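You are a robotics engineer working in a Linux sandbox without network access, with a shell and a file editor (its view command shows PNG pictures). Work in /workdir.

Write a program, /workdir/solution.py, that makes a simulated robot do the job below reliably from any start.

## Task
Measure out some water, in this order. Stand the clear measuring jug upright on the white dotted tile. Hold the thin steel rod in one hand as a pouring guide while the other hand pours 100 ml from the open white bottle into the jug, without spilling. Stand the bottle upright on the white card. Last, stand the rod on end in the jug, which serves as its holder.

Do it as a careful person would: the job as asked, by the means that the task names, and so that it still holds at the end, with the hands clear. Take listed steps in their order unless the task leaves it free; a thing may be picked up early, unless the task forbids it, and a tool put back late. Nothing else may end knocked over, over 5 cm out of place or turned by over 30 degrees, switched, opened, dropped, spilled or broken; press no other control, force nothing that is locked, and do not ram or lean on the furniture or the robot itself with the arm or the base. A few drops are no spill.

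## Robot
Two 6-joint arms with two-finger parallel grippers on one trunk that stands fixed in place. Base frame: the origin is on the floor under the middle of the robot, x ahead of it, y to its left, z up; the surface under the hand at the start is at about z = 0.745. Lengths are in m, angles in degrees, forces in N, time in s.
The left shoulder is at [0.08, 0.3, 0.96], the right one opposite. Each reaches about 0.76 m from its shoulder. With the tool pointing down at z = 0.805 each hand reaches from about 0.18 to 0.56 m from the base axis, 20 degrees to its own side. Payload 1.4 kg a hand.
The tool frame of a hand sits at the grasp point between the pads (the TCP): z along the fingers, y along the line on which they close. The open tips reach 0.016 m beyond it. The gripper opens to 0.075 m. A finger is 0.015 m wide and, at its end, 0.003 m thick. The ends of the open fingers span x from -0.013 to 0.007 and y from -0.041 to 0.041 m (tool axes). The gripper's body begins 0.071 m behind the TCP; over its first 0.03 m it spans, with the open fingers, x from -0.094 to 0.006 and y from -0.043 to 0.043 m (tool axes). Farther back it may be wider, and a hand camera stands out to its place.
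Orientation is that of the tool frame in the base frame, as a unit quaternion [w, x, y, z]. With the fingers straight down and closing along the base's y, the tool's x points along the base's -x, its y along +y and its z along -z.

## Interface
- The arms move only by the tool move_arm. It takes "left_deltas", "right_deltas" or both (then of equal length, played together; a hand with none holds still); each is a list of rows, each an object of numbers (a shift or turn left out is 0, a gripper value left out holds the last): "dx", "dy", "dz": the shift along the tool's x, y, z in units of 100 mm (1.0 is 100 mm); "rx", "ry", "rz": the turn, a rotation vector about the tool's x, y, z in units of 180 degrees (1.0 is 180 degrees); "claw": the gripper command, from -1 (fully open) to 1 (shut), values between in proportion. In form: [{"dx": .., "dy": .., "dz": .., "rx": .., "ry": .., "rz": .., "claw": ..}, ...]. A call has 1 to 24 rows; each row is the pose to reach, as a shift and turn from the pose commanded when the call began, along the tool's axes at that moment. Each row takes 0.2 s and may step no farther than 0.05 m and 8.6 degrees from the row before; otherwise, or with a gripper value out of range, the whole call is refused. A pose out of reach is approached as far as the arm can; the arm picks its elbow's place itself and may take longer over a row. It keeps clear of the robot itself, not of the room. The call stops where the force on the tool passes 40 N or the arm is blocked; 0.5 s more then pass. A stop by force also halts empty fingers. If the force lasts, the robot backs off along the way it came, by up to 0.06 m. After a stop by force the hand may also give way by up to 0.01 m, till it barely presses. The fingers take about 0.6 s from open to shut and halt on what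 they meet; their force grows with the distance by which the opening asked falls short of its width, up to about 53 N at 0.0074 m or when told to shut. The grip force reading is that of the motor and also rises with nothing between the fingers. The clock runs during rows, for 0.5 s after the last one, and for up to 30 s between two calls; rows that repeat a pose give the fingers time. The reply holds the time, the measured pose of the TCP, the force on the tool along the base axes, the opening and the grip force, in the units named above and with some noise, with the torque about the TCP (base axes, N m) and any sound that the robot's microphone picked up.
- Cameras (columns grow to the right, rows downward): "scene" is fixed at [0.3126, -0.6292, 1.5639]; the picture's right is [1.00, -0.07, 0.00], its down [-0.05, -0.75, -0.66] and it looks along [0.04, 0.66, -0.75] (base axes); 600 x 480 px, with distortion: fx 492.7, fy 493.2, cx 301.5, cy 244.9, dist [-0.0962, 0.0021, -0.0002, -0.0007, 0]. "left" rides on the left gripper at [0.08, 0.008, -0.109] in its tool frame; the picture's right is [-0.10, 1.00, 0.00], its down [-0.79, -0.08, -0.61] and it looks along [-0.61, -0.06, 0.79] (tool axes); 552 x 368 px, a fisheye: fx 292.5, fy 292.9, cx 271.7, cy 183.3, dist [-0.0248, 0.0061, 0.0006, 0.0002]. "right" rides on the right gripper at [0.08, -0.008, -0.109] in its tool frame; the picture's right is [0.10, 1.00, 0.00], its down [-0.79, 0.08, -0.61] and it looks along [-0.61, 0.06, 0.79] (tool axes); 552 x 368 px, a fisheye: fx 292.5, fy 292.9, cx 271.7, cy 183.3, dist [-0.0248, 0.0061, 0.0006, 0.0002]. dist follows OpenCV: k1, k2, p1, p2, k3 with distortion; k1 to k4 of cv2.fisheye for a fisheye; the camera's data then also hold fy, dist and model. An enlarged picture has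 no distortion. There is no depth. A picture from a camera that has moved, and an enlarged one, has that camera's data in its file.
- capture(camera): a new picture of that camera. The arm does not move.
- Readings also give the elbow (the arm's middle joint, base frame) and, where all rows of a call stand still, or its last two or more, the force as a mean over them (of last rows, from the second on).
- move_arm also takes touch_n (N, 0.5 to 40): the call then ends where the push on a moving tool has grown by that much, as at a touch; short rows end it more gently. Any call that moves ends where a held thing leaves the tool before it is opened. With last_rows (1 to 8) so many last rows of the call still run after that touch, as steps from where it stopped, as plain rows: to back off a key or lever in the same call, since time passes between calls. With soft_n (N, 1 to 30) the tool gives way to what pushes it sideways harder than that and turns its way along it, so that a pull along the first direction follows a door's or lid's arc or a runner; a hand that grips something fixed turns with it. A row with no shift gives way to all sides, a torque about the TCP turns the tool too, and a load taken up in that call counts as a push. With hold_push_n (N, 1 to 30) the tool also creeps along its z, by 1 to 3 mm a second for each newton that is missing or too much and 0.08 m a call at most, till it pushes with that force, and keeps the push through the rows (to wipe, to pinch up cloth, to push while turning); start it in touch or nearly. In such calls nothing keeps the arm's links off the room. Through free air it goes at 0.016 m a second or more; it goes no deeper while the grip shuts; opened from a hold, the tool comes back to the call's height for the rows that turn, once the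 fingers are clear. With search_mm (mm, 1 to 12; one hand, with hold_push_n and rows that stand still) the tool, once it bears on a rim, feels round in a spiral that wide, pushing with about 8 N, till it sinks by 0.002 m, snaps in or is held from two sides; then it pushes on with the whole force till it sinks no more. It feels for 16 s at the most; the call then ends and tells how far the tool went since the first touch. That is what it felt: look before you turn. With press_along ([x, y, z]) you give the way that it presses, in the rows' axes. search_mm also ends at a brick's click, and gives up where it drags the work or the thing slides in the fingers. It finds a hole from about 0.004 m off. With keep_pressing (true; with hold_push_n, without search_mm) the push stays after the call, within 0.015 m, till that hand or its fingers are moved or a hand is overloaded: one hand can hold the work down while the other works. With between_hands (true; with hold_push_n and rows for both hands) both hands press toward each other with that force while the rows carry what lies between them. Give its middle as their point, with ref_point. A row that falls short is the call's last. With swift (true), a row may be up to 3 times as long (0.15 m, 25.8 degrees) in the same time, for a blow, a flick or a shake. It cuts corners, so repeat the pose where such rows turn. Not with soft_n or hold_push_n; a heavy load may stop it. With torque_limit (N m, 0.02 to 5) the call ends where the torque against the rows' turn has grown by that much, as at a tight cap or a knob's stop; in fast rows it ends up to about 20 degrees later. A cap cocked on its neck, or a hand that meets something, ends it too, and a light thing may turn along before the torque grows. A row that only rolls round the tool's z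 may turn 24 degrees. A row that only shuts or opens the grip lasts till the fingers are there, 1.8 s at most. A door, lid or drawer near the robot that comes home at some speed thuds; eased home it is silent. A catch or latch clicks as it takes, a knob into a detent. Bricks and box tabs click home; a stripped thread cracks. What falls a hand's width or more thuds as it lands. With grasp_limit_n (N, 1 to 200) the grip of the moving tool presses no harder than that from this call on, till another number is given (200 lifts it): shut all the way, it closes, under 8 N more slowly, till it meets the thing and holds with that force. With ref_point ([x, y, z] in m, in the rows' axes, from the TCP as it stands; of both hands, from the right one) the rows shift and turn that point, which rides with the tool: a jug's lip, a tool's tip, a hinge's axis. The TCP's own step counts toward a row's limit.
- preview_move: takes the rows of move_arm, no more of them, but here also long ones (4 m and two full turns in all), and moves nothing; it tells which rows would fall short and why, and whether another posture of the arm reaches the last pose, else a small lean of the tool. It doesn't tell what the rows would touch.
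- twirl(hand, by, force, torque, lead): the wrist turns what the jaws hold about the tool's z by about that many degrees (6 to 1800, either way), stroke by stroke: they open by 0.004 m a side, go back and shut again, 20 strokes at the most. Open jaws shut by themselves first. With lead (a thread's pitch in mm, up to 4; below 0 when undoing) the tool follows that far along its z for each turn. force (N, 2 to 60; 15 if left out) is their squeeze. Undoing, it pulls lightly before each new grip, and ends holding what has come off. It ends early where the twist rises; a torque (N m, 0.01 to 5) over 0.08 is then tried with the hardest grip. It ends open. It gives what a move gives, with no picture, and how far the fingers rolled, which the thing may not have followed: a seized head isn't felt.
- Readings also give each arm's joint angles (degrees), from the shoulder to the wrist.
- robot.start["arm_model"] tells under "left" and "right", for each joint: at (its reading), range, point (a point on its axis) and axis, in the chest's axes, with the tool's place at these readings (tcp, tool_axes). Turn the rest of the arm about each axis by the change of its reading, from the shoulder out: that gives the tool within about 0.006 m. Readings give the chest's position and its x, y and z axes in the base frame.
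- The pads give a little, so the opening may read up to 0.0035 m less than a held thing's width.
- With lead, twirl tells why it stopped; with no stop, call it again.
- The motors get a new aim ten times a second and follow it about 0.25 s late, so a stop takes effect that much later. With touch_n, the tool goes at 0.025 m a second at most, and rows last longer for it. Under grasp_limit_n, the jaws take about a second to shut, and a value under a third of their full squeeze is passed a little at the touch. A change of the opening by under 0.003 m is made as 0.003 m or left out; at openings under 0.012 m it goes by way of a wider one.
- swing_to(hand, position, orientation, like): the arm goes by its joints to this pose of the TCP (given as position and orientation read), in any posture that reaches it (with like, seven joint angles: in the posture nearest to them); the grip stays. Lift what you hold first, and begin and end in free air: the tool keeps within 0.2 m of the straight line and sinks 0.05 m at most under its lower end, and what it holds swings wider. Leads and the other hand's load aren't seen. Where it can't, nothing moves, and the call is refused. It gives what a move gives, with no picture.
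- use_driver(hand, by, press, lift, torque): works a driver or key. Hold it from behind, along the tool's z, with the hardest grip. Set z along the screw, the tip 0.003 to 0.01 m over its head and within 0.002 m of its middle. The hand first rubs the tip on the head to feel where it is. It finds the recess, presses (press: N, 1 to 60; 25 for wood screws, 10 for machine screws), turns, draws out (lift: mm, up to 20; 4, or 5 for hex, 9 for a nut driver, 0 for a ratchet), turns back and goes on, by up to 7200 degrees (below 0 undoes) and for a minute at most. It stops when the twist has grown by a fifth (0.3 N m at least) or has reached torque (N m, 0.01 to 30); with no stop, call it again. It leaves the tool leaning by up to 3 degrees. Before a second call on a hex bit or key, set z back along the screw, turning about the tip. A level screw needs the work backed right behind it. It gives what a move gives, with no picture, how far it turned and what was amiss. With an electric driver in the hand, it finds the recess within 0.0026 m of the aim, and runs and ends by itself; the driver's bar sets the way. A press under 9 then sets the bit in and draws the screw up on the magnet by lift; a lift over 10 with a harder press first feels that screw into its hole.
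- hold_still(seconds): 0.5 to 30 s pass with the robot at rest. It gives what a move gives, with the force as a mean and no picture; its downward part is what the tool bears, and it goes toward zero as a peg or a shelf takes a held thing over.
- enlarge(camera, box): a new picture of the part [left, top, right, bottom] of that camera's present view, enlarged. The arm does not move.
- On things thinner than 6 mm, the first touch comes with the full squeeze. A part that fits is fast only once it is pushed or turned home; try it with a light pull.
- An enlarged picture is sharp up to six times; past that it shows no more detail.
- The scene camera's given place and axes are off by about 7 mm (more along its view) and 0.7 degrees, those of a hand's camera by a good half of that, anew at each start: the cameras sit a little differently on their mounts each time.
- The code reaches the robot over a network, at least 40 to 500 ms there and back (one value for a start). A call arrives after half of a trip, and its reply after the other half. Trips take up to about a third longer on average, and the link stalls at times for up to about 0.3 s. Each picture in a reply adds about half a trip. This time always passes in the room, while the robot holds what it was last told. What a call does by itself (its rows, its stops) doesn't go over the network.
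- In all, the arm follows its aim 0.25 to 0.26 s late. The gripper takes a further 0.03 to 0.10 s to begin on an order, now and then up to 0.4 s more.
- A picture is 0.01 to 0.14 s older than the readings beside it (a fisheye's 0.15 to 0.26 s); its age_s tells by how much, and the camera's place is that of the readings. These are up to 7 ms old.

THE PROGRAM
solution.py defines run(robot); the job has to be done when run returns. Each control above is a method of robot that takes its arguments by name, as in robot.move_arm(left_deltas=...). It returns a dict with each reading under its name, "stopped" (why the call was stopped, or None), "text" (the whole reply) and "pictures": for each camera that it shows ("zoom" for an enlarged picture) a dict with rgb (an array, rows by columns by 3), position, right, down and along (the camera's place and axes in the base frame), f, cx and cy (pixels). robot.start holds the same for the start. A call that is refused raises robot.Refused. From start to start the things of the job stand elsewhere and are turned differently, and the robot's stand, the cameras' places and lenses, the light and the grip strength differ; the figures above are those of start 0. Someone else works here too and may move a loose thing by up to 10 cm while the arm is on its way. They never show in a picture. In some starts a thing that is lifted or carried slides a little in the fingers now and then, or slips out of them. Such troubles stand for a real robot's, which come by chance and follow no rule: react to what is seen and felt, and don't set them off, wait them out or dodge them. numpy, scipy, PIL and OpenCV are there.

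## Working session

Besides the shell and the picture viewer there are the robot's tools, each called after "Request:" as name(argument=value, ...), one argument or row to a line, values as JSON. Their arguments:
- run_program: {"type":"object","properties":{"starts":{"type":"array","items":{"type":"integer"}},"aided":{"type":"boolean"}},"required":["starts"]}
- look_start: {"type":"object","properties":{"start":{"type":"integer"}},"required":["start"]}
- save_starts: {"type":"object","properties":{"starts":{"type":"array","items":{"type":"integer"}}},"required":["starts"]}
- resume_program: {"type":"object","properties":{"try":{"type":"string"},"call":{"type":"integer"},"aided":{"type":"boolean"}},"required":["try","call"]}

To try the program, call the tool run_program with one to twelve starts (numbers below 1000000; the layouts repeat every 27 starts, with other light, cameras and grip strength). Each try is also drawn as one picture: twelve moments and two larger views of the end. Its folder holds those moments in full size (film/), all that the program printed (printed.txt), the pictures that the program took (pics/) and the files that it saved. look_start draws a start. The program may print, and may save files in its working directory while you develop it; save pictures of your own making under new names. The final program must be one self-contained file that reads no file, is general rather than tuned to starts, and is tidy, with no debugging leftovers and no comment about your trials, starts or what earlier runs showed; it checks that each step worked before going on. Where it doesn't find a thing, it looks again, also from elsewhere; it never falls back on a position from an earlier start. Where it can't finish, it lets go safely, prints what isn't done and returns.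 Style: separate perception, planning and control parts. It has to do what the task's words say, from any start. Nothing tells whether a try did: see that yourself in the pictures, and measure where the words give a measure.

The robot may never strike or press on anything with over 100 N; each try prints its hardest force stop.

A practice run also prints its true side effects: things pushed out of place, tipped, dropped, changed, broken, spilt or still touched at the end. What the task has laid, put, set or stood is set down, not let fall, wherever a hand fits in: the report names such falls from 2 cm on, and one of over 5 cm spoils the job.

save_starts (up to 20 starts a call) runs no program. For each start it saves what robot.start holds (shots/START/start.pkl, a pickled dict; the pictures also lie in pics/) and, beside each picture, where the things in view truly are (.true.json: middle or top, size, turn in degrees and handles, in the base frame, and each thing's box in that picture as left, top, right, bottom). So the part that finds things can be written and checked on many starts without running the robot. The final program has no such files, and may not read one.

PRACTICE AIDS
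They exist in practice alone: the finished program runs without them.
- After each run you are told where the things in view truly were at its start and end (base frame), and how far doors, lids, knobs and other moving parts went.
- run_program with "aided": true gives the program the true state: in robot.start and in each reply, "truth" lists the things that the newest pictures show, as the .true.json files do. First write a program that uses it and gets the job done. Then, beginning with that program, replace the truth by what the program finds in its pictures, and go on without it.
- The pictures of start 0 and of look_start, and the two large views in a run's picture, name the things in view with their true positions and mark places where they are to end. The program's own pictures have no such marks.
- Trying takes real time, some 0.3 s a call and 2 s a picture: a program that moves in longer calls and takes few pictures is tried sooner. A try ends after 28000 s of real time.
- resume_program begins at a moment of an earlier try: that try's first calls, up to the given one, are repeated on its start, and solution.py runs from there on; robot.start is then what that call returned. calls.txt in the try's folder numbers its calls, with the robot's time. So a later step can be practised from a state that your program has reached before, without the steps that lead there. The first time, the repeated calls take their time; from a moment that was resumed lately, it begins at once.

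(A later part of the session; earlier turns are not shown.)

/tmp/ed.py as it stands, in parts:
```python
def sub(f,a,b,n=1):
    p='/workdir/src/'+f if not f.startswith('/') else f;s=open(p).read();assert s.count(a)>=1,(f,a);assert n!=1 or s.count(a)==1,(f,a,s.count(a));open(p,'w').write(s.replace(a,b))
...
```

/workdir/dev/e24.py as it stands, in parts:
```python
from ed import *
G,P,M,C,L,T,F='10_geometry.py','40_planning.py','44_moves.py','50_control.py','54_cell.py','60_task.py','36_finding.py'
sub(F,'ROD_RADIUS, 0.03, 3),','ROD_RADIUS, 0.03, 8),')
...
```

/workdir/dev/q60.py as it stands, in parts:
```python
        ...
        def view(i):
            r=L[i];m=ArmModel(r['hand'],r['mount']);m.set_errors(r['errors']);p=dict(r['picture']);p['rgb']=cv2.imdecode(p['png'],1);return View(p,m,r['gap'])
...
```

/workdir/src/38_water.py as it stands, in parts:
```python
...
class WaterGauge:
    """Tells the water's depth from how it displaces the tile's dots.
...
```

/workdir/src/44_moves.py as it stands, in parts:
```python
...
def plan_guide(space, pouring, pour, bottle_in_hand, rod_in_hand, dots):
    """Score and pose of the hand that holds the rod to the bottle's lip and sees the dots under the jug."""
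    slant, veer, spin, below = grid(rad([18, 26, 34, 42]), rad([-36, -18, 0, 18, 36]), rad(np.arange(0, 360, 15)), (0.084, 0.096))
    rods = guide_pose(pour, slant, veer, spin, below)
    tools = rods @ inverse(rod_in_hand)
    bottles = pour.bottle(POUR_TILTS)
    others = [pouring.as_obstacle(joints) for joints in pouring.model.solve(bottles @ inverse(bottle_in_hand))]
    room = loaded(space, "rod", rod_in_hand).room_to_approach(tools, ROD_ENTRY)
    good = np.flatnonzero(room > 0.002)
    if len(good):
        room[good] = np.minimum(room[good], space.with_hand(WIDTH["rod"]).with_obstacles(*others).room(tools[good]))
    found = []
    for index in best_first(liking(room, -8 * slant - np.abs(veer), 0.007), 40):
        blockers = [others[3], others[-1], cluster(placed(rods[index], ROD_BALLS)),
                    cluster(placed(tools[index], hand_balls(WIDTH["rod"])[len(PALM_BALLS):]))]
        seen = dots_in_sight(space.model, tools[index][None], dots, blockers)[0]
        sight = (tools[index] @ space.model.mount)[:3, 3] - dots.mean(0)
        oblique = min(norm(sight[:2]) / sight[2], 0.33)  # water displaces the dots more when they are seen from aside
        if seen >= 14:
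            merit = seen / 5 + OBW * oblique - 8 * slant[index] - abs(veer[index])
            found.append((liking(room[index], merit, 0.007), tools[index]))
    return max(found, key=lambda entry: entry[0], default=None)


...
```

```bash
cd /workdir/dev; python - <<'E'
from ed import *
sub('44_moves.py','sight[2], 0.33)','sight[2], 0.29)')
sub('44_moves.py','OBW *','14 *')
E
python unused.py; cat ../src/50_control.py ../src/54_cell.py
```

```text
unused ['_', '__getitem__', 'run']
lines 2482 longest 136 over 120: 30
# ======================================================================================
# Control
# ======================================================================================

MAX_ROWS = 24
LIGHT_GRIP = 1.5  # newtons; a rod held like this swings by its own weight
JOINT_LAG = rad([0.16, 0.36, 0.34, 0.25, 0.28, 0.22])  # how far friction makes a moving joint trail


class Link:
    """The robot's calls, and its newest readings."""

    def __init__(self, robot):
        self.robot, self.readings = robot, robot.start
        self.on_stop = []

    def call(self, name, **arguments):
        try:
            reply = getattr(self.robot, name)(**arguments)
        except self.robot.Refused as refusal:
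            raise Trouble(f"the robot refused {name}: {refusal}") from None
        if "left_position" in reply:
            self.readings = reply
        reason = reply.get("stopped") or next((line for line in reply["text"].splitlines() if "out of reach" in line), None)
        if reason:
            self.readings = self.robot.hold_still(seconds=0.5)
            for notify in self.on_stop:
                notify(reason)
            raise Trouble(f"{name}: {reason}")
        return reply

    def wait(self, seconds):
        self.call("hold_still", seconds=seconds)


class Arm:
    """Moves one arm to true poses, and takes pictures with its camera."""

    def __init__(self, link, name):
        self.link, self.name = link, name
        picture = link.call("capture", camera=name)["pictures"][name]
        self.model = ArmModel(name, inverse(self.read_pose()) @ camera_pose(picture))
        self.held, self.in_hand = None, None  # what the hand holds, and that thing's pose in the tool frame
        self.slipped = False
        self.start_afresh()
        link.on_stop.append(self.note_stop)

    def note_stop(self, reason):
        if f"{self.name} hand" in reason or not any(f"{name} hand" in reason for name in SIDES):
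            self.slipped |= "left the tool" in reason
            self.start_afresh()

    def start_afresh(self):
        self.command = self.read_pose()
        self.trim = np.zeros(6)  # added to the joint angles to work off what friction and load leave
        self.drift = np.zeros(6)  # the way in which each joint last moved, from -1 to 1

    def reading(self, what):
        return self.link.readings[f"{self.name}_{what}"]

    def read_pose(self):
        pose = shift(self.reading("position"))
        pose[:3, :3] = Rotation.from_quat(np.roll(self.reading("orientation"), -1)).as_matrix()
        return pose

    @property
    def gap(self):
        return self.reading("finger_gap")

    @property
    def joints(self):
        return self.model.true_joints(self.read_pose())

    @property
    def pose(self):
        return self.model.tool(self.joints)

    @property
    def wanted(self):
        """The joint angles that the present command is meant to give."""
        return self.model.true_joints(self.command) - self.trim - self.drift * JOINT_LAG

    @property
    def aim(self):
        return self.model.tool(self.wanted)

    def has(self, name):
        """Whether the fingers are closed to the width of this thing."""
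        return not self.slipped and -0.005 < self.gap - WIDTH[name] < 0.006

    def balls(self):
        load = [placed(self.in_hand, BALLS[self.held])] if self.held else []
        return np.vstack([hand_balls(self.gap), *load])

    def send(self, commands, gap=None, **options):
        """Play commanded poses, one a row."""
        for first in range(0, len(commands), MAX_ROWS):
            part = commands[first:first + MAX_ROWS]
            steps = inverse(self.command) @ part
            values = np.c_[steps[:, :3, 3] * 10, rotation_vector(steps) / math.pi]
            rows = [dict(zip(("dx", "dy", "dz", "rx", "ry", "rz"), map(float, row))) for row in values]
            if gap is not None:
                rows[0]["claw"] = float(np.clip(1 - 2 * gap / FULL_GAP, -1, 1))
            self.link.call("move_arm", **{f"{self.name}_deltas": rows}, **options)
            self.command = part[-1]

    def follow(self, postures, step, swing, trim=None):
        """Pass through closely spaced joint postures, at no more than this step and swing a row."""
        trim = self.trim if trim is None else trim
        aims = np.vstack([self.wanted + self.trim, postures + trim])
        tools = self.model.tool(aims)
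        spin, way = difference(tools[1:], tools[:-1])
        effort = np.max([norm(way) / step, norm(spin) / swing, np.abs(np.diff(aims, axis=0)).max(1) / rad(9)], 0)
        progress = np.r_[0, np.cumsum(effort + 1e-9)]
        count = math.ceil(progress[-1])
        # Half steps at both ends make for a soft start and stop, and a last row of rest for sharp pictures.
        marks = np.r_[0, (np.arange(count) + 0.5) / count, 1, 1] * progress[-1]
        aims = np.stack([np.interp(marks, progress, angles) for angles in aims.T], 1)
        drifts = [self.drift]
        for move in np.diff(aims, axis=0):
            drifts.append(np.clip(drifts[-1] + move / rad(0.12), -1, 1))
        self.send(self.model.read_tool(aims + np.array(drifts) * JOINT_LAG)[1:])
        self.trim, self.drift = trim, drifts[-1]

    def travel(self, route):
        """Go through free air by way of these joint postures."""
        corners = [self.wanted + self.trim, *route]
        postures = np.vstack([np.linspace(a, b, int(np.abs(b - a).max() / 0.02) + 2)[1:]
                              for a, b in zip(corners, corners[1:])])
        self.follow(postures, 0.034, rad(6.2), np.zeros(6))

    def glide(self, *poses, step=0.02, swing=rad(5)):
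        """Take the tool along straight lines through these true poses."""
        postures = self.model.solve(polyline([self.aim, *poses]))
        if not np.isfinite(postures).all():
            raise Trouble(f"a pose is out of the {self.name} arm's reach")
        self.follow(postures, step, swing)

    def haul(self, *poses):
        """Glide with a load, in short stages, so that it does not sag on the way."""
        for pose in polyline([self.aim, *poses], 0.07, rad(25)):
            self.glide(pose)
            self.settle(0.004, 3)

    def settle(self, tolerance=0.0012, tries=4):
        """Work off the lag that friction and load leave."""
        wanted = self.wanted
        for _ in range(tries):
            spin, way = difference(self.model.tool(wanted), self.pose)
            if norm(way) < tolerance and norm(spin) < 8 * tolerance:
                return
            self.follow(wanted[None], 0.01, rad(3), np.clip(self.trim + 0.8 * (wanted - self.joints), -0.05, 0.05))

    def relax(self):
        """Stop pushing against the joints' friction, which would make them creep."""
        self.send(self.model.read_tool(self.wanted + self.trim)[None])
        self.drift = np.zeros(6)

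    def grip(self, gap, force=200):
        self.send(np.array([self.command] * 3), gap, grasp_limit_n=force)

    def look(self):
        for _ in range(3):
            picture = self.link.call("capture", camera=self.name)["pictures"][self.name]
            view = View(picture, self.model, self.gap)
            if norm(view.read_tool[:3, 3] - self.reading("position")) < 0.001:
                break
            self.link.wait(0.5)
        return view

    def zoom(self, wide, points):
        picture = self.link.call("enlarge", camera=self.name, box=wide.box_round(points))["pictures"]["zoom"]
        return View(picture, self.model, self.gap)


# ======================================================================================
# Control: both arms at the bench
# ======================================================================================


class Cell:
    """Moves the arms among the things, and keeps track of where these are."""

    def __init__(self, robot):
        self.link = Link(robot)
        self.link.wait(0.5)
        self.arms = [Arm(self.link, name) for name in SIDES]
        self.left, self.right = self.arms
        self.scene = Scene()
        self.taken_from = {}
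        self.aloft = False

    def other(self, arm):
        return self.right if arm is self.left else self.left

    def free_arms(self):
        return [arm for arm in self.arms if not arm.held]

    def nearest(self, place):
        return max(self.free_arms(), key=lambda arm: SIDES[arm.name] * place[1])

    def body(self, arm):
        return Space(arm.model, arm.balls(), []).as_obstacle(arm.joints)

    def space(self, arm, without=(), alone=False):
        others = [] if alone else [self.body(self.other(arm))]
        return Space(arm.model, arm.balls(), obstacles(self.scene, without) + others)

    def airspace(self, arm, high=False):
        """The space for quick moves, well away from the other arm; high keeps above anything that may stand on the bench."""
        layer = [block([0.15, -0.5, 0], [2, 0.55, BENCH + BOTTLE_HEIGHT + 0.005])] if high else []
        return self.space(arm, alone=True).with_obstacles(widened(self.body(self.other(arm)), 0.03), *layer)

    def route(self, arm, posture, high=False):
        spaces = [self.airspace(arm, high)]
        if arm.held:
            spaces.insert(0, spaces[0].with_obstacles(brink(self.scene.bench_edge)))
        routes = (space.route(arm.joints, posture, margin) for margin in (0.035, 0.02, 0.008) for space in spaces)
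        return next(filter(None, routes), None)

    def go(self, arm, posture):
        route = self.route(arm, posture)
        if not route:
            raise Trouble(f"the {arm.name} arm finds no way")
        arm.travel(route)

    def park_pose(self, arm):
        side = SIDES[arm.name]
        if arm.held:
            return tool_pose([self.scene.bench_edge + 0.1, 0.3 * side, 1.02], -rad(35) * side, rad(50))
        return tool_pose([0.27, 0.33 * side, 1.0], -rad(20) * side, rad(78))

    def park(self, arm):
        """Take an empty hand, or the one with the rod, out of the way."""
        if arm.held in (None, "rod"):
            self.go(arm, arm.model.solve(self.park_pose(arm)))

    def lift_off(self):
        """Take the hands up from where they start: the left one under the cupboard, the right one over the bottle."""
        pose = self.left.pose
        pose[0, 3] = min(pose[0, 3], 0.28)
        self.left.glide(pose, self.park_pose(self.left))
        pose = self.right.pose
        pose[0, 3], pose[2, 3] = min(pose[0, 3], 0.48), 0.93
        self.right.glide(pose, tool_pose([pose[0, 3], -0.32, 1.0], 0, rad(75)), self.park_pose(self.right))
        self.aloft = True

    # ---------------------------------------------------------------- looking

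    def viewpoints(self, arm, target, radius, distances, name=None, high=False, elevations=(35, 88)):
        """Postures from which the arm's camera has a clear view of a ball round the target."""
        postures = self.airspace(arm, high).viewpoints(target, radius, distances, rad(elevations))
        if len(postures):
            eyes = (arm.model.tool(postures) @ arm.model.mount)[:, :3, 3]
            blockers = self.space(arm, [name, "tile", "jug"]).obstacles[1:]
            seen = in_sight(eyes, ring(target, 0.6 * radius, 6), blockers).sum(1)
            postures = postures[seen >= min(6, np.percentile(seen, 70))]
        return postures

    def tour(self, arm, postures, high=False):
        """Yields a wide view from each of the postures to which there is a way."""
        for posture in postures:
            route = self.route(arm, posture, high)
            if route:
                arm.travel(route)
                yield arm.look()

    def survey(self, arms, count=1):
        """Wide views of the whole bench, taken from above all that may stand on it."""
        views = []
        for arm in arms:
            self.park(arm)
            for y in np.array([0.22, 0.02, -0.15])[:2 + (len(arms) == 1)] * SIDES[arm.name]:
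                target = np.array([self.scene.bench_edge + 0.22, y, BENCH])
                postures = self.viewpoints(arm, target, 0.1, (0.3, 0.5), high=True)
                views += self.tour(arm, varied(postures, arm.joints, count), high=True)
            self.park(arm)
        return views

    def observe(self, arm, name, count=2):
        """Wide and enlarged views of a thing from different sides."""
        other = self.other(arm)
        held = other.held == name
        target = middle_of(name, other.pose @ other.in_hand if held else self.scene[name])
        radius = {"jug": 0.11, "bottle": 0.1}.get(name, 0.085)
        elevations = (0, 30) if held and name == "rod" else (35, 88)
        views = []
        for _ in range(3):
            postures = self.viewpoints(arm, target, radius, (0.22, 0.45), name, elevations=elevations)
            for wide in self.tour(arm, arm_views(arm.model, postures, arm.joints, target, count - len(views) // 2)):
                views += [wide, arm.zoom(wide, target + radius * np.vstack([wide.pose[:3, :2].T, -wide.pose[:3, :2].T]))]
            if len(views) == 2 * count:
                break
        return views

    def sight_tile(self, arm, place, count):
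        """Views of the tile from varied postures: the wide ones, and the enlarged ones with the dots' pose."""
        postures = self.viewpoints(arm, place, 0.06, (0.25, 0.42), "tile", high=True)
        views, sightings = [], []
        for wide in self.tour(arm, varied(postures, arm.joints, count), high=True):
            views.append(wide)
            close = arm.zoom(wide, ring(place, 0.09))
            dots = find_dots(close, place)
            if dots is not None:
                sightings.append((close, dots))
        return views, sightings

    def search_tile(self, views):
        """Look closely at the white patches in these views. Returns a sighting of the tile's dots, or None."""
        for place in white_patches(views, self.scene, 3):
            arm = self.nearest(place)
            sightings = self.sight_tile(arm, place, 1)[1]
            self.park(arm)
            if sightings:
                return sightings[0]
        return None

    def calibrate(self, place):
        """Learn the arms' errors from views of the tile. Returns the wide views taken on the way."""
        views, sightings = [], []
        for arm in self.arms:
            wide, close = self.sight_tile(arm, place, 10)
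            self.park(arm)
            if len(close) < 7:
                raise Trouble(f"the {arm.name} camera saw the tile too seldom")
            views, sightings = views + wide, sightings + close
        for _ in range(4):
            dots, misfits = calibrate([arm.model for arm in self.arms], sightings)
            if misfits.max() < 2.5:
                break
            del sightings[misfits.argmax()]
        else:
            raise Trouble("the views of the tile do not agree")
        for view in views + [view for view, _ in sightings]:
            view.locate()
        self.scene.poses["tile"] = tile_from_dots(dots, [view for view, _ in sightings])
        return views

    def get_bearings(self):
        """Find the bench and the tile, calibrate the arms, and find everything else."""
        if not self.aloft:
            self.lift_off()
        self.scene.poses.clear()
        views = [arm.look() for arm in self.arms]
        # Till the arms are calibrated, the furniture is taken to be nearer than it seems.
        self.scene.bench_edge = max(NEAREST_BENCH, (find_bench_edge(views) or 0) - 0.05)
        views += self.survey(self.arms)
        sighting = self.search_tile(views) or self.search_tile(self.survey(self.arms, 2))
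        if sighting is None:
            raise Trouble("the tile is not to be seen")
        views += self.calibrate(np.array([*sighting[1][:2, 3], TILE_TOP]))
        for view in views:
            view.locate()
        self.scene.bench_edge = find_bench_edge(views) or self.scene.bench_edge
        for name in ("bottle", "card", "rod", "jug"):
            self.search(name, views)
        cap = find_cap(views, self.scene)
        if cap is not None:
            self.scene.poses["cap"] = cap

    def search(self, name, views=()):
        """Look for a thing on the whole bench, in these views and if need be in new ones."""
        self.scene.poses.pop(name, None)
        views = list(views)
        for count in (1, 2, 3, 0):
            pose, match = find(name, views, self.scene) if views else (None, 0)
            if match > GOOD_MATCH[name]:
                self.scene.poses[name] = jug_turn(views, pose) if name == "jug" else pose
                return
            if count:
                views = self.survey(self.free_arms(), count)
        raise Trouble(f"the {name} is not to be seen")

    def locate(self, name, arm):
        """Find exactly where a thing is now."""
        for _ in range(4):
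            if name not in self.scene.poses:
                self.search(name)
            before, views = self.scene[name], self.observe(arm, name, 3 if name == "jug" else 2)
            pose, match = find(name, views, self.scene) if views else (None, 0)
            if match < GOOD_MATCH[name]:
                del self.scene.poses[name]
                continue
            self.scene.poses[name] = jug_turn(views, pose, before if name in self.taken_from else None) if name == "jug" else pose
            if apart(name, pose, before) < 0.025:
                return
        raise Trouble(f"the {name} is not where it seemed to be")

    def locate_tile(self, arm):
        before = self.scene["tile"]
        for _ in range(3):
            for view in self.observe(arm, "tile", 1)[::-1]:
                dots = find_dots(view, before[:3, 3])
                if dots is not None:
                    self.scene.poses["tile"] = tile_from_dots(dots, [view], before)
                    return
        sighting = self.search_tile(self.survey(self.free_arms()))
        if sighting is None:
            raise Trouble("the tile is not to be seen")
        self.scene.poses["tile"] = tile_from_dots(sighting[1], [sighting[0]])

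    # ---------------------------------------------------------------- handling

    def take(self, arm, name, tool):
        """Grip a thing with the tool at this pose."""
        pose, ready = self.scene[name], arm.model.solve(backed(tool, *APPROACH[name]))
        arm.grip(OPENING[name])
        self.go(arm, ready)
        if not still_there(name, [arm.look()], self.scene):
            self.locate(name, arm)
            if apart(name, self.scene[name], pose) > 0.004:
                raise Trouble(f"the {name} is no longer where it was")
            self.go(arm, ready)
        arm.glide(blend(arm.aim, tool, 0.5))
        arm.settle(0.002, 2)
        arm.glide(tool, step=0.008)
        arm.settle()
        self.taken_from[name] = self.scene.poses.pop(name)
        arm.held, arm.in_hand = name, inverse(tool) @ pose
        arm.grip(0)
        if not arm.has(name):
            raise Trouble(f"the fingers did not close on the {name}")

    def check_hold(self, arm):
        """Make sure that the hand still has its thing, and see how that sits in the fingers. Returns the match."""
        views, helper = [], self.other(arm)
        if arm.held != "bottle":  # the hand's own camera looks along the rod and sees little of the jug
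            views = self.observe(helper, arm.held)
            self.park(helper)
            if not views:
                raise Trouble(f"the {helper.name} camera gets no view of the {arm.held}")
        own = arm.look()
        if not arm.has(arm.held):
            raise Trouble(f"the {arm.held} has left the hand")
        in_hand, match = find_in_hand(arm.held, [own, *views], own.tool, arm.in_hand)
        if match > 0.7 * GOOD_MATCH[arm.held]:
            arm.in_hand = in_hand
        return match

    def lift(self, arm):
        arm.glide(raised(arm.aim, LIFT[arm.held]), step=0.01)
        arm.settle(0.003)

    def plan_carry(self, arm, place):
        return plan_set_down(self.space(arm), arm.held, arm.in_hand, arm.aim, place)

    def carry(self, arm, place):
        """Take the held thing upright to above this place. Returns the pose that it is to have there."""
        plan = self.plan_carry(arm, place)
        if plan is None:
            raise Trouble(f"there is no way to carry the {arm.held} to its place")
        arm.haul(*plan[2])
        return plan[1] @ arm.in_hand

    def set_down(self, arm, pose, opening=None):
        """Lower the held thing to where it rests at this pose, and let go of it."""
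        tool = pose @ inverse(arm.in_hand)
        arm.glide(raised(tool, 0.008), step=0.012)
        arm.settle()
        arm.glide(raised(tool, -0.002), step=0.003)
        arm.settle(0.0025, 2)
        self.let_go(arm, pose, opening)

    def let_go(self, arm, pose, opening=None):
        """Open the hand and draw it back from its thing, which stays at this pose."""
        name = arm.held
        arm.held, arm.slipped, self.scene.poses[name] = None, False, pose
        arm.grip(opening or OPENING[name])
        away = backed(arm.aim, *APPROACH[name])
        arm.glide(away if np.isfinite(arm.model.solve(away)).all() else raised(arm.aim, 0.02))

    def put_back(self, arm):
        """Return the held thing to where it was taken from."""
        pose = self.taken_from[arm.held]
        if arm.held != "rod":
            return self.set_down(arm, self.carry(arm, pose[:3, 3]))
        tools = plan_rod_raising(self.space(arm), pose)
        if tools is None or tilt_of(arm.in_hand) < rad(120):
            self.go(arm, arm.model.solve(raised(pose @ inverse(arm.in_hand), CARRY)))
            return self.set_down(arm, pose)
        self.go(arm, arm.model.solve(raised(tools[-1], CARRY)))
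        arm.glide(tools[-1], step=0.01)
        arm.grip(0, LIGHT_GRIP)
        arm.glide(*tools[::-1], step=0.012, swing=rad(4))
        self.let_go(arm, pose)

    def recover(self):
        """After trouble: see what the hands still hold, and draw back from what they have lost."""
        for arm in self.arms:
            if arm.held and not arm.slipped:
                arm.grip(0)
            if arm.held and not arm.has(arm.held):
                self.let_go(arm, self.scene.landing(arm.held, arm.pose @ arm.in_hand))
            arm.slipped = False
        for arm in self.free_arms():
            self.park(arm)
```

```bash
cd /workdir; cat src/00_head.py; sed -n 1,149p src/60_task.py; sed -n 304,340p src/60_task.py
```

```text
"""Measure 100 ml of water into a jug, with a steel rod as a pouring guide.

Parts: geometry, arm model, perception, planning, control, and the job itself.
Lengths are in metres and angles in radians; poses are 4 x 4 matrices in the base frame.
"""
import math
from dataclasses import dataclass, field

import cv2
import numpy as np
from scipy import ndimage
from scipy.optimize import least_squares
from scipy.spatial.transform import Rotation

rad = np.radians
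RANDOM = np.random.default_rng(0)


class Trouble(Exception):
    """A step did not work out."""


# ======================================================================================
# The job
# ======================================================================================

WANTED = 100.0  # millilitres
PORTION = 20.0  # more than this at a time would splash
LAST_SIPS = 40.0  # for the last millilitres the bottle is tipped only for a moment at a time
READY_TILT = rad(50)  # no water runs yet
TRIES = 8


class Job(Cell):
    def __init__(self, robot):
        super().__init__(robot)
        self.depth = 0.0  # of the water in the jug
        self.tilt = READY_TILT  # the bottle can be tipped this far before more water runs
        self.steps = {self.get_bearings: "finding the things",
                      self.stand_jug: "standing the jug on the tile",
                      self.pour_water: "pouring the water along the rod",
                      self.stand_bottle: "standing the bottle on the card",
                      self.stand_rod: "standing the rod in the jug"}
        self.done = set()

    def work(self):
        """Do the steps in their order, each till it has worked or has gone wrong too often."""
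        failures, troubled = dict.fromkeys(self.steps, 0), False
        while len(self.done) < len(self.steps) and max(failures.values()) < TRIES:
            step = next(step for step in self.steps if step not in self.done)
            try:
                if troubled:
                    self.recover()
                troubled = False
                step()
                self.done.add(step)
            except Trouble as trouble:
                print(f"Trouble in {self.steps[step]}: {trouble}.")
                failures[step] += 1
                troubled = True

    def finish(self):
        """Put down whatever is still in hand, and tell what is not done."""
        for arm in self.arms[::-1] * 2:
            try:
                self.recover()
                if arm.held:
                    self.put_back(arm)
                self.park(arm)
            except Trouble as trouble:
                print(f"Trouble in clearing the {arm.name} hand: {trouble}.")
        for step, words in self.steps.items():
            if step not in self.done:
                print(f"Not done: {words}.")
        print(f"The jug holds about {jug_volume(self.depth):.0f} ml.")

    # ---------------------------------------------------------------- the jug

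    def plan_jug(self):
        """The arm that is to move the jug, and its grasp."""
        plans = [(plan_jug_grasp(self.space(arm, ["jug"], alone=True), self.scene["jug"], self.scene.place("tile")), arm)
                 for arm in self.arms]
        plans = [(plan[0] + 0.3 * (arm is self.left), arm, plan[1]) for plan, arm in plans if plan]
        if not plans:
            raise Trouble("neither hand can take the jug to the tile")
        return max(plans, key=lambda plan: plan[0])[1:]

    def take_jug(self):
        if "jug" not in self.scene.poses:
            self.search("jug")
        self.locate("jug", self.nearest(self.scene.place("jug")))
        arm, grasp = self.plan_jug()
        self.park(self.other(arm))
        self.take(arm, "jug", self.scene["jug"] @ grasp)
        self.lift(arm)
        return arm

    def jug_off_tile(self):
        return norm(self.scene.place("jug") - self.scene.place("tile"))

    def stand_jug(self):
        for arm in self.arms:
            if arm.held and not (arm.held == "jug" and self.plan_carry(arm, self.scene.place("tile"))):
                self.put_back(arm)
                self.park(arm)
        arm = next((arm for arm in self.arms if arm.held), None) or self.take_jug()
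        helper, place = self.other(arm), self.scene.place("tile")
        pose = self.carry(arm, place)
        self.locate_tile(helper)
        if norm(self.scene.place("tile") - place) > 0.008:
            raise Trouble("the tile has been moved")
        self.check_hold(arm)
        self.set_down(arm, pose)
        self.locate("jug", arm)
        self.park(arm)
        if self.jug_off_tile() > 0.012:
            raise Trouble("the jug does not stand in the middle of the tile")

    def check_jug(self, arm):
        """Make sure that the jug still stands on the tile."""
        self.locate("jug", arm)
        if self.jug_off_tile() > 0.018:
            self.done.discard(self.stand_jug)
            raise Trouble("the jug no longer stands on the tile")

    # ---------------------------------------------------------------- the pouring

    def take_rod(self):
        """Pick the rod up so that it points along the fingers."""
        arm = self.left
        for _ in range(3):
            self.locate("rod", arm)
            tools = plan_rod_raising(self.space(arm, ["rod"]), self.scene["rod"])
            if tools is not None:
                break
            self.shift_rod()
        else:
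            raise Trouble("there is no room to raise the rod")
        self.take(arm, "rod", tools[0])
        arm.grip(0, LIGHT_GRIP)
        self.link.wait(1)
        arm.in_hand = ROD_IN_LINE
        arm.glide(*tools[1:], step=0.012, swing=rad(4))
        arm.settle(0.002, 2)
        arm.grip(0)
        self.lift(arm)
        self.park(arm)
        if self.check_hold(arm) < 0.8 * GOOD_MATCH["rod"] or tilt_of(inverse(ROD_IN_LINE) @ arm.in_hand) > rad(20):
            self.put_back(arm)
            raise Trouble("the rod did not swing into line")

    def shift_rod(self):
        arm = self.left
        plan = plan_rod_shift(self.space(arm, ["rod"]), self.scene)
        if plan is None:
            raise Trouble("the rod cannot be picked up")
        pinch, tool, way = plan
        self.take(arm, "rod", pinch)
        self.lift(arm)
        arm.haul(*way)
        self.set_down(arm, raised(tool, 0.002) @ arm.in_hand)

    def holds_rod_in_line(self):
        if self.left.held and tilt_of(self.left.in_hand) < rad(120):
            self.put_back(self.left)
        return bool(self.left.held)

    def plan_pours(self, bottle_in_hand):
        guiding, pouring = (self.space(arm, ["bottle"], alone=True) for arm in self.arms)
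        dots = apply(self.scene.dots(), TILE_DOTS)
        dots = dots[norm(dots - self.scene.place("jug")) < 0.04]
        return match > ROD_IN_JUG_MATCH

    def stand_rod(self):
        arm, helper = self.left, self.right
        if not self.holds_rod_in_line():
            beside = "rod" in self.scene.poses and apart("rod", self.scene["rod"], self.scene["jug"]) > 0.12
            if not beside and self.rod_stands_in_jug():
                return
            self.take_rod()
        self.park(arm)
        self.check_jug(helper)
        self.park(helper)
        plan = plan_rod_rest(self.space(arm), self.scene["jug"], arm.in_hand)
        if plan is None:
            raise Trouble("there is no way to stand the rod in the jug")
        above, inside = np.array(plan) @ arm.in_hand
        self.go(arm, arm.model.solve(plan[0]))
        self.check_hold(arm)
        if apart("rod", plan[0] @ arm.in_hand, above) > 0.012:
            raise Trouble("the rod has slid in the fingers")
        arm.glide(above @ inverse(arm.in_hand))
        arm.settle()
        arm.glide(raised(inside, CARRY) @ inverse(arm.in_hand), step=0.012)
        self.set_down(arm, inside, ROD_RELEASE)
        if not self.rod_stands_in_jug():
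            raise Trouble("the rod is not to be seen in the jug")


def run(robot):
    job = Job(robot)
    job.work()
    job.finish()
```

```bash
cd /workdir
grep -n "^def find(" -A22 src/36_finding.py; awk 'length>120 {print FILENAME":"FNR": "$0}' src/*.py | cut -c5-
```

```text
171:def find(name, views, scene):
172-    """The best match for a thing, round where it was last seen or else anywhere: its pose and how well it matches."""
173-    area, guesses = bench_map(scene, {"rod": 0.002, "card": 0.004}.get(name, 0.006)), []
174-    if name in scene.poses:
175-        near, reach = middle_of(name, scene[name]), 0.13 if name in ("jug", "bottle") else 0.22
176-        area = Map(np.maximum(near - reach, area.points[0, 0]), np.minimum(near + reach, area.points[-1, -1]), area.step)
177-        guesses.append(scene[name])
178-    wide = [view for view in views if view.fisheye is not None]
179-    if name in ("jug", "bottle"):
180-        guesses += standing_guesses(name, area, wide, scene)
181-    else:
182-        guesses += (rod_guesses if name == "rod" else card_guesses)(area, wide, scene)
183-    return max((refit(name, views[::1 + len(views) // 12], guess, 0.01) for guess in guesses), key=lambda found: found[1])
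184-
185-
186-def still_there(name, views, scene):
187-    """Whether the views bear out the place where a thing was last seen."""
188-    match = refit(name, views, scene[name], 0.003)[1]
189-    rival, rival_match = find(name, views, scene)
190-    return match > 0.7 * GOOD_MATCH[name] and not (rival_match > match + 0.04 and 0.01 < apart(name, rival, scene[name]) < 0.12)
191-
192-
193-# How far a held thing may have turned and shifted about the pads; y is the line on which they close, z the thing's axis.
20_model.py:128:             spin, way = difference(model.tool(joints[own] + model.zeros) @ model.mount @ in_camera[own], dots_pose(values))
25_things.py:21:                         + [(0.024 * math.cos(a), 0.024 * math.sin(a), 0.011, 0.011) for a in np.arange(8) * math.pi / 4])
25_things.py:48:     return shift(place + JUG_FLOOR * UP) @ turn(Z, bearing) @ shift([ROD_FOOT, 0, 0]) @ turn(Y, lean) @ shift([-ROD_FOOT, 0, 0])
34_outlines.py:56:     match = edges[..., 0] * (along[..., 1] ** 2 - along[..., 0] ** 2) - edges[..., 1] * 2 * along[..., 0] * along[..., 1]
36_finding.py:7:                  ((JUG_RIM - 0.0005, JUG_HEIGHT + 0.0005, 44, True), (0.0475, 0.0045, 14, True), (0.05, 0.001, 9, False))),
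36_finding.py:40:         stack = np.sort([np.where(usable[..., None], colour, np.inf) for colour, usable in self.layers(views, height)], 0)
36_finding.py:176:         area = Map(np.maximum(near - reach, area.points[0, 0]), np.minimum(near + reach, area.points[-1, -1]), area.step)
36_finding.py:183:     return max((refit(name, views[::1 + len(views) // 12], guess, 0.01) for guess in guesses), key=lambda found: found[1])
36_finding.py:190:     return match > 0.7 * GOOD_MATCH[name] and not (rival_match > match + 0.04 and 0.01 < apart(name, rival, scene[name]) < 0.12)
36_finding.py:193: # How far a held thing may have turned and shifted about the pads; y is the line on which they close, z the thing's axis.
40_planning.py:156:         return (np.minimum(norm(upper) - 0.052, post(self.model.base[:3, 3], 0.06, 1.0)(centres)) - self.hand[:, 3]).min(-1)
40_planning.py:253:         index = (4 * apart - 4 * norm(rays) - 2 * np.abs(unit(rays)[:, 2] - 0.8) - 0.4 * np.abs(postures - start).max(1)).argmax()
44_moves.py:17: BOTTLE_GRASPS = ((25, 0.08, 0), (20, 0.085, 0), (15, 0.09, 0), (30, 0.08, 0), (25, 0.085, 180), (35, 0.08, 180), (38, 0.072, 0))
44_moves.py:45:     scores = liking(room, pitch - np.abs(np.cos(angle))) * np.where((pitch < rad(25)) | (np.abs(angle) > rad(140)), 0.1, 1)
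44_moves.py:95:     rises, pitches = np.interp(stage, [0, 1, 2], [0, rad(42), rise]), np.interp(stage, [0, 1, 2], [pitch, math.pi / 2, slope])
44_moves.py:125:     x, y, yaw = grid(scene.bench_edge + np.arange(0.08, 0.32, 0.04), np.arange(0.05, 0.42, 0.04), rad(np.arange(0, 360, 20)))
44_moves.py:145:     """Poses of the tool with the rod over the jug's mouth, and standing inside it, about to lean on the wall; or None."""
44_moves.py:150:         tools = leaning_rod(jug[:3, 3] + out[:, None] * heading(bearing), bearing, lean) @ turn(Z, spin) @ inverse(in_hand)
44_moves.py:156:                 if carrying.room(entry) > 2 * margin and carrying.room(line(entry, raised(tools[index], CARRY))).min() > margin - 0.001:
44_moves.py:215:     slant, veer, spin, below = grid(rad([18, 26, 34, 42]), rad([-36, -18, 0, 18, 36]), rad(np.arange(0, 360, 15)), (0.084, 0.096))
44_moves.py:238:     """Plans, best first: the pour, the bottle's pose in the hand turned to suit it, and the pose of the hand with the rod."""
50_control.py:24:         reason = reply.get("stopped") or next((line for line in reply["text"].splitlines() if "out of reach" in line), None)
54_cell.py:35:         """The space for quick moves, well away from the other arm; high keeps above anything that may stand on the bench."""
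54_cell.py:116:                 views += [wide, arm.zoom(wide, target + radius * np.vstack([wide.pose[:3, :2].T, -wide.pose[:3, :2].T]))]
54_cell.py:209:             self.scene.poses[name] = jug_turn(views, pose, before if name in self.taken_from else None) if name == "jug" else pose
60_task.py:59:         plans = [(plan_jug_grasp(self.space(arm, ["jug"], alone=True), self.scene["jug"], self.scene.place("tile")), arm)
60_task.py:153:         """The first of these grasps that leaves a choice of pours however the bottle sags in the fingers, or the next best."""
60_task.py:181:             way = self.space(right, alone=True).with_obstacles(waiting).level_way(right.aim, pour.bottle(0.0) @ inverse(turned))
60_task.py:213:         arm.glide(*pour.bottle(np.linspace(start, tilt, 2 + int(abs(tilt - start) / rad(3)))[1:]) @ inverse(arm.in_hand), swing=rad(3))
60_task.py:256:             self.tilt = tilt_to_pour(self.tilt, PORTION if missing > LAST_SIPS else np.clip(missing - self.missing, 3, PORTION))
```

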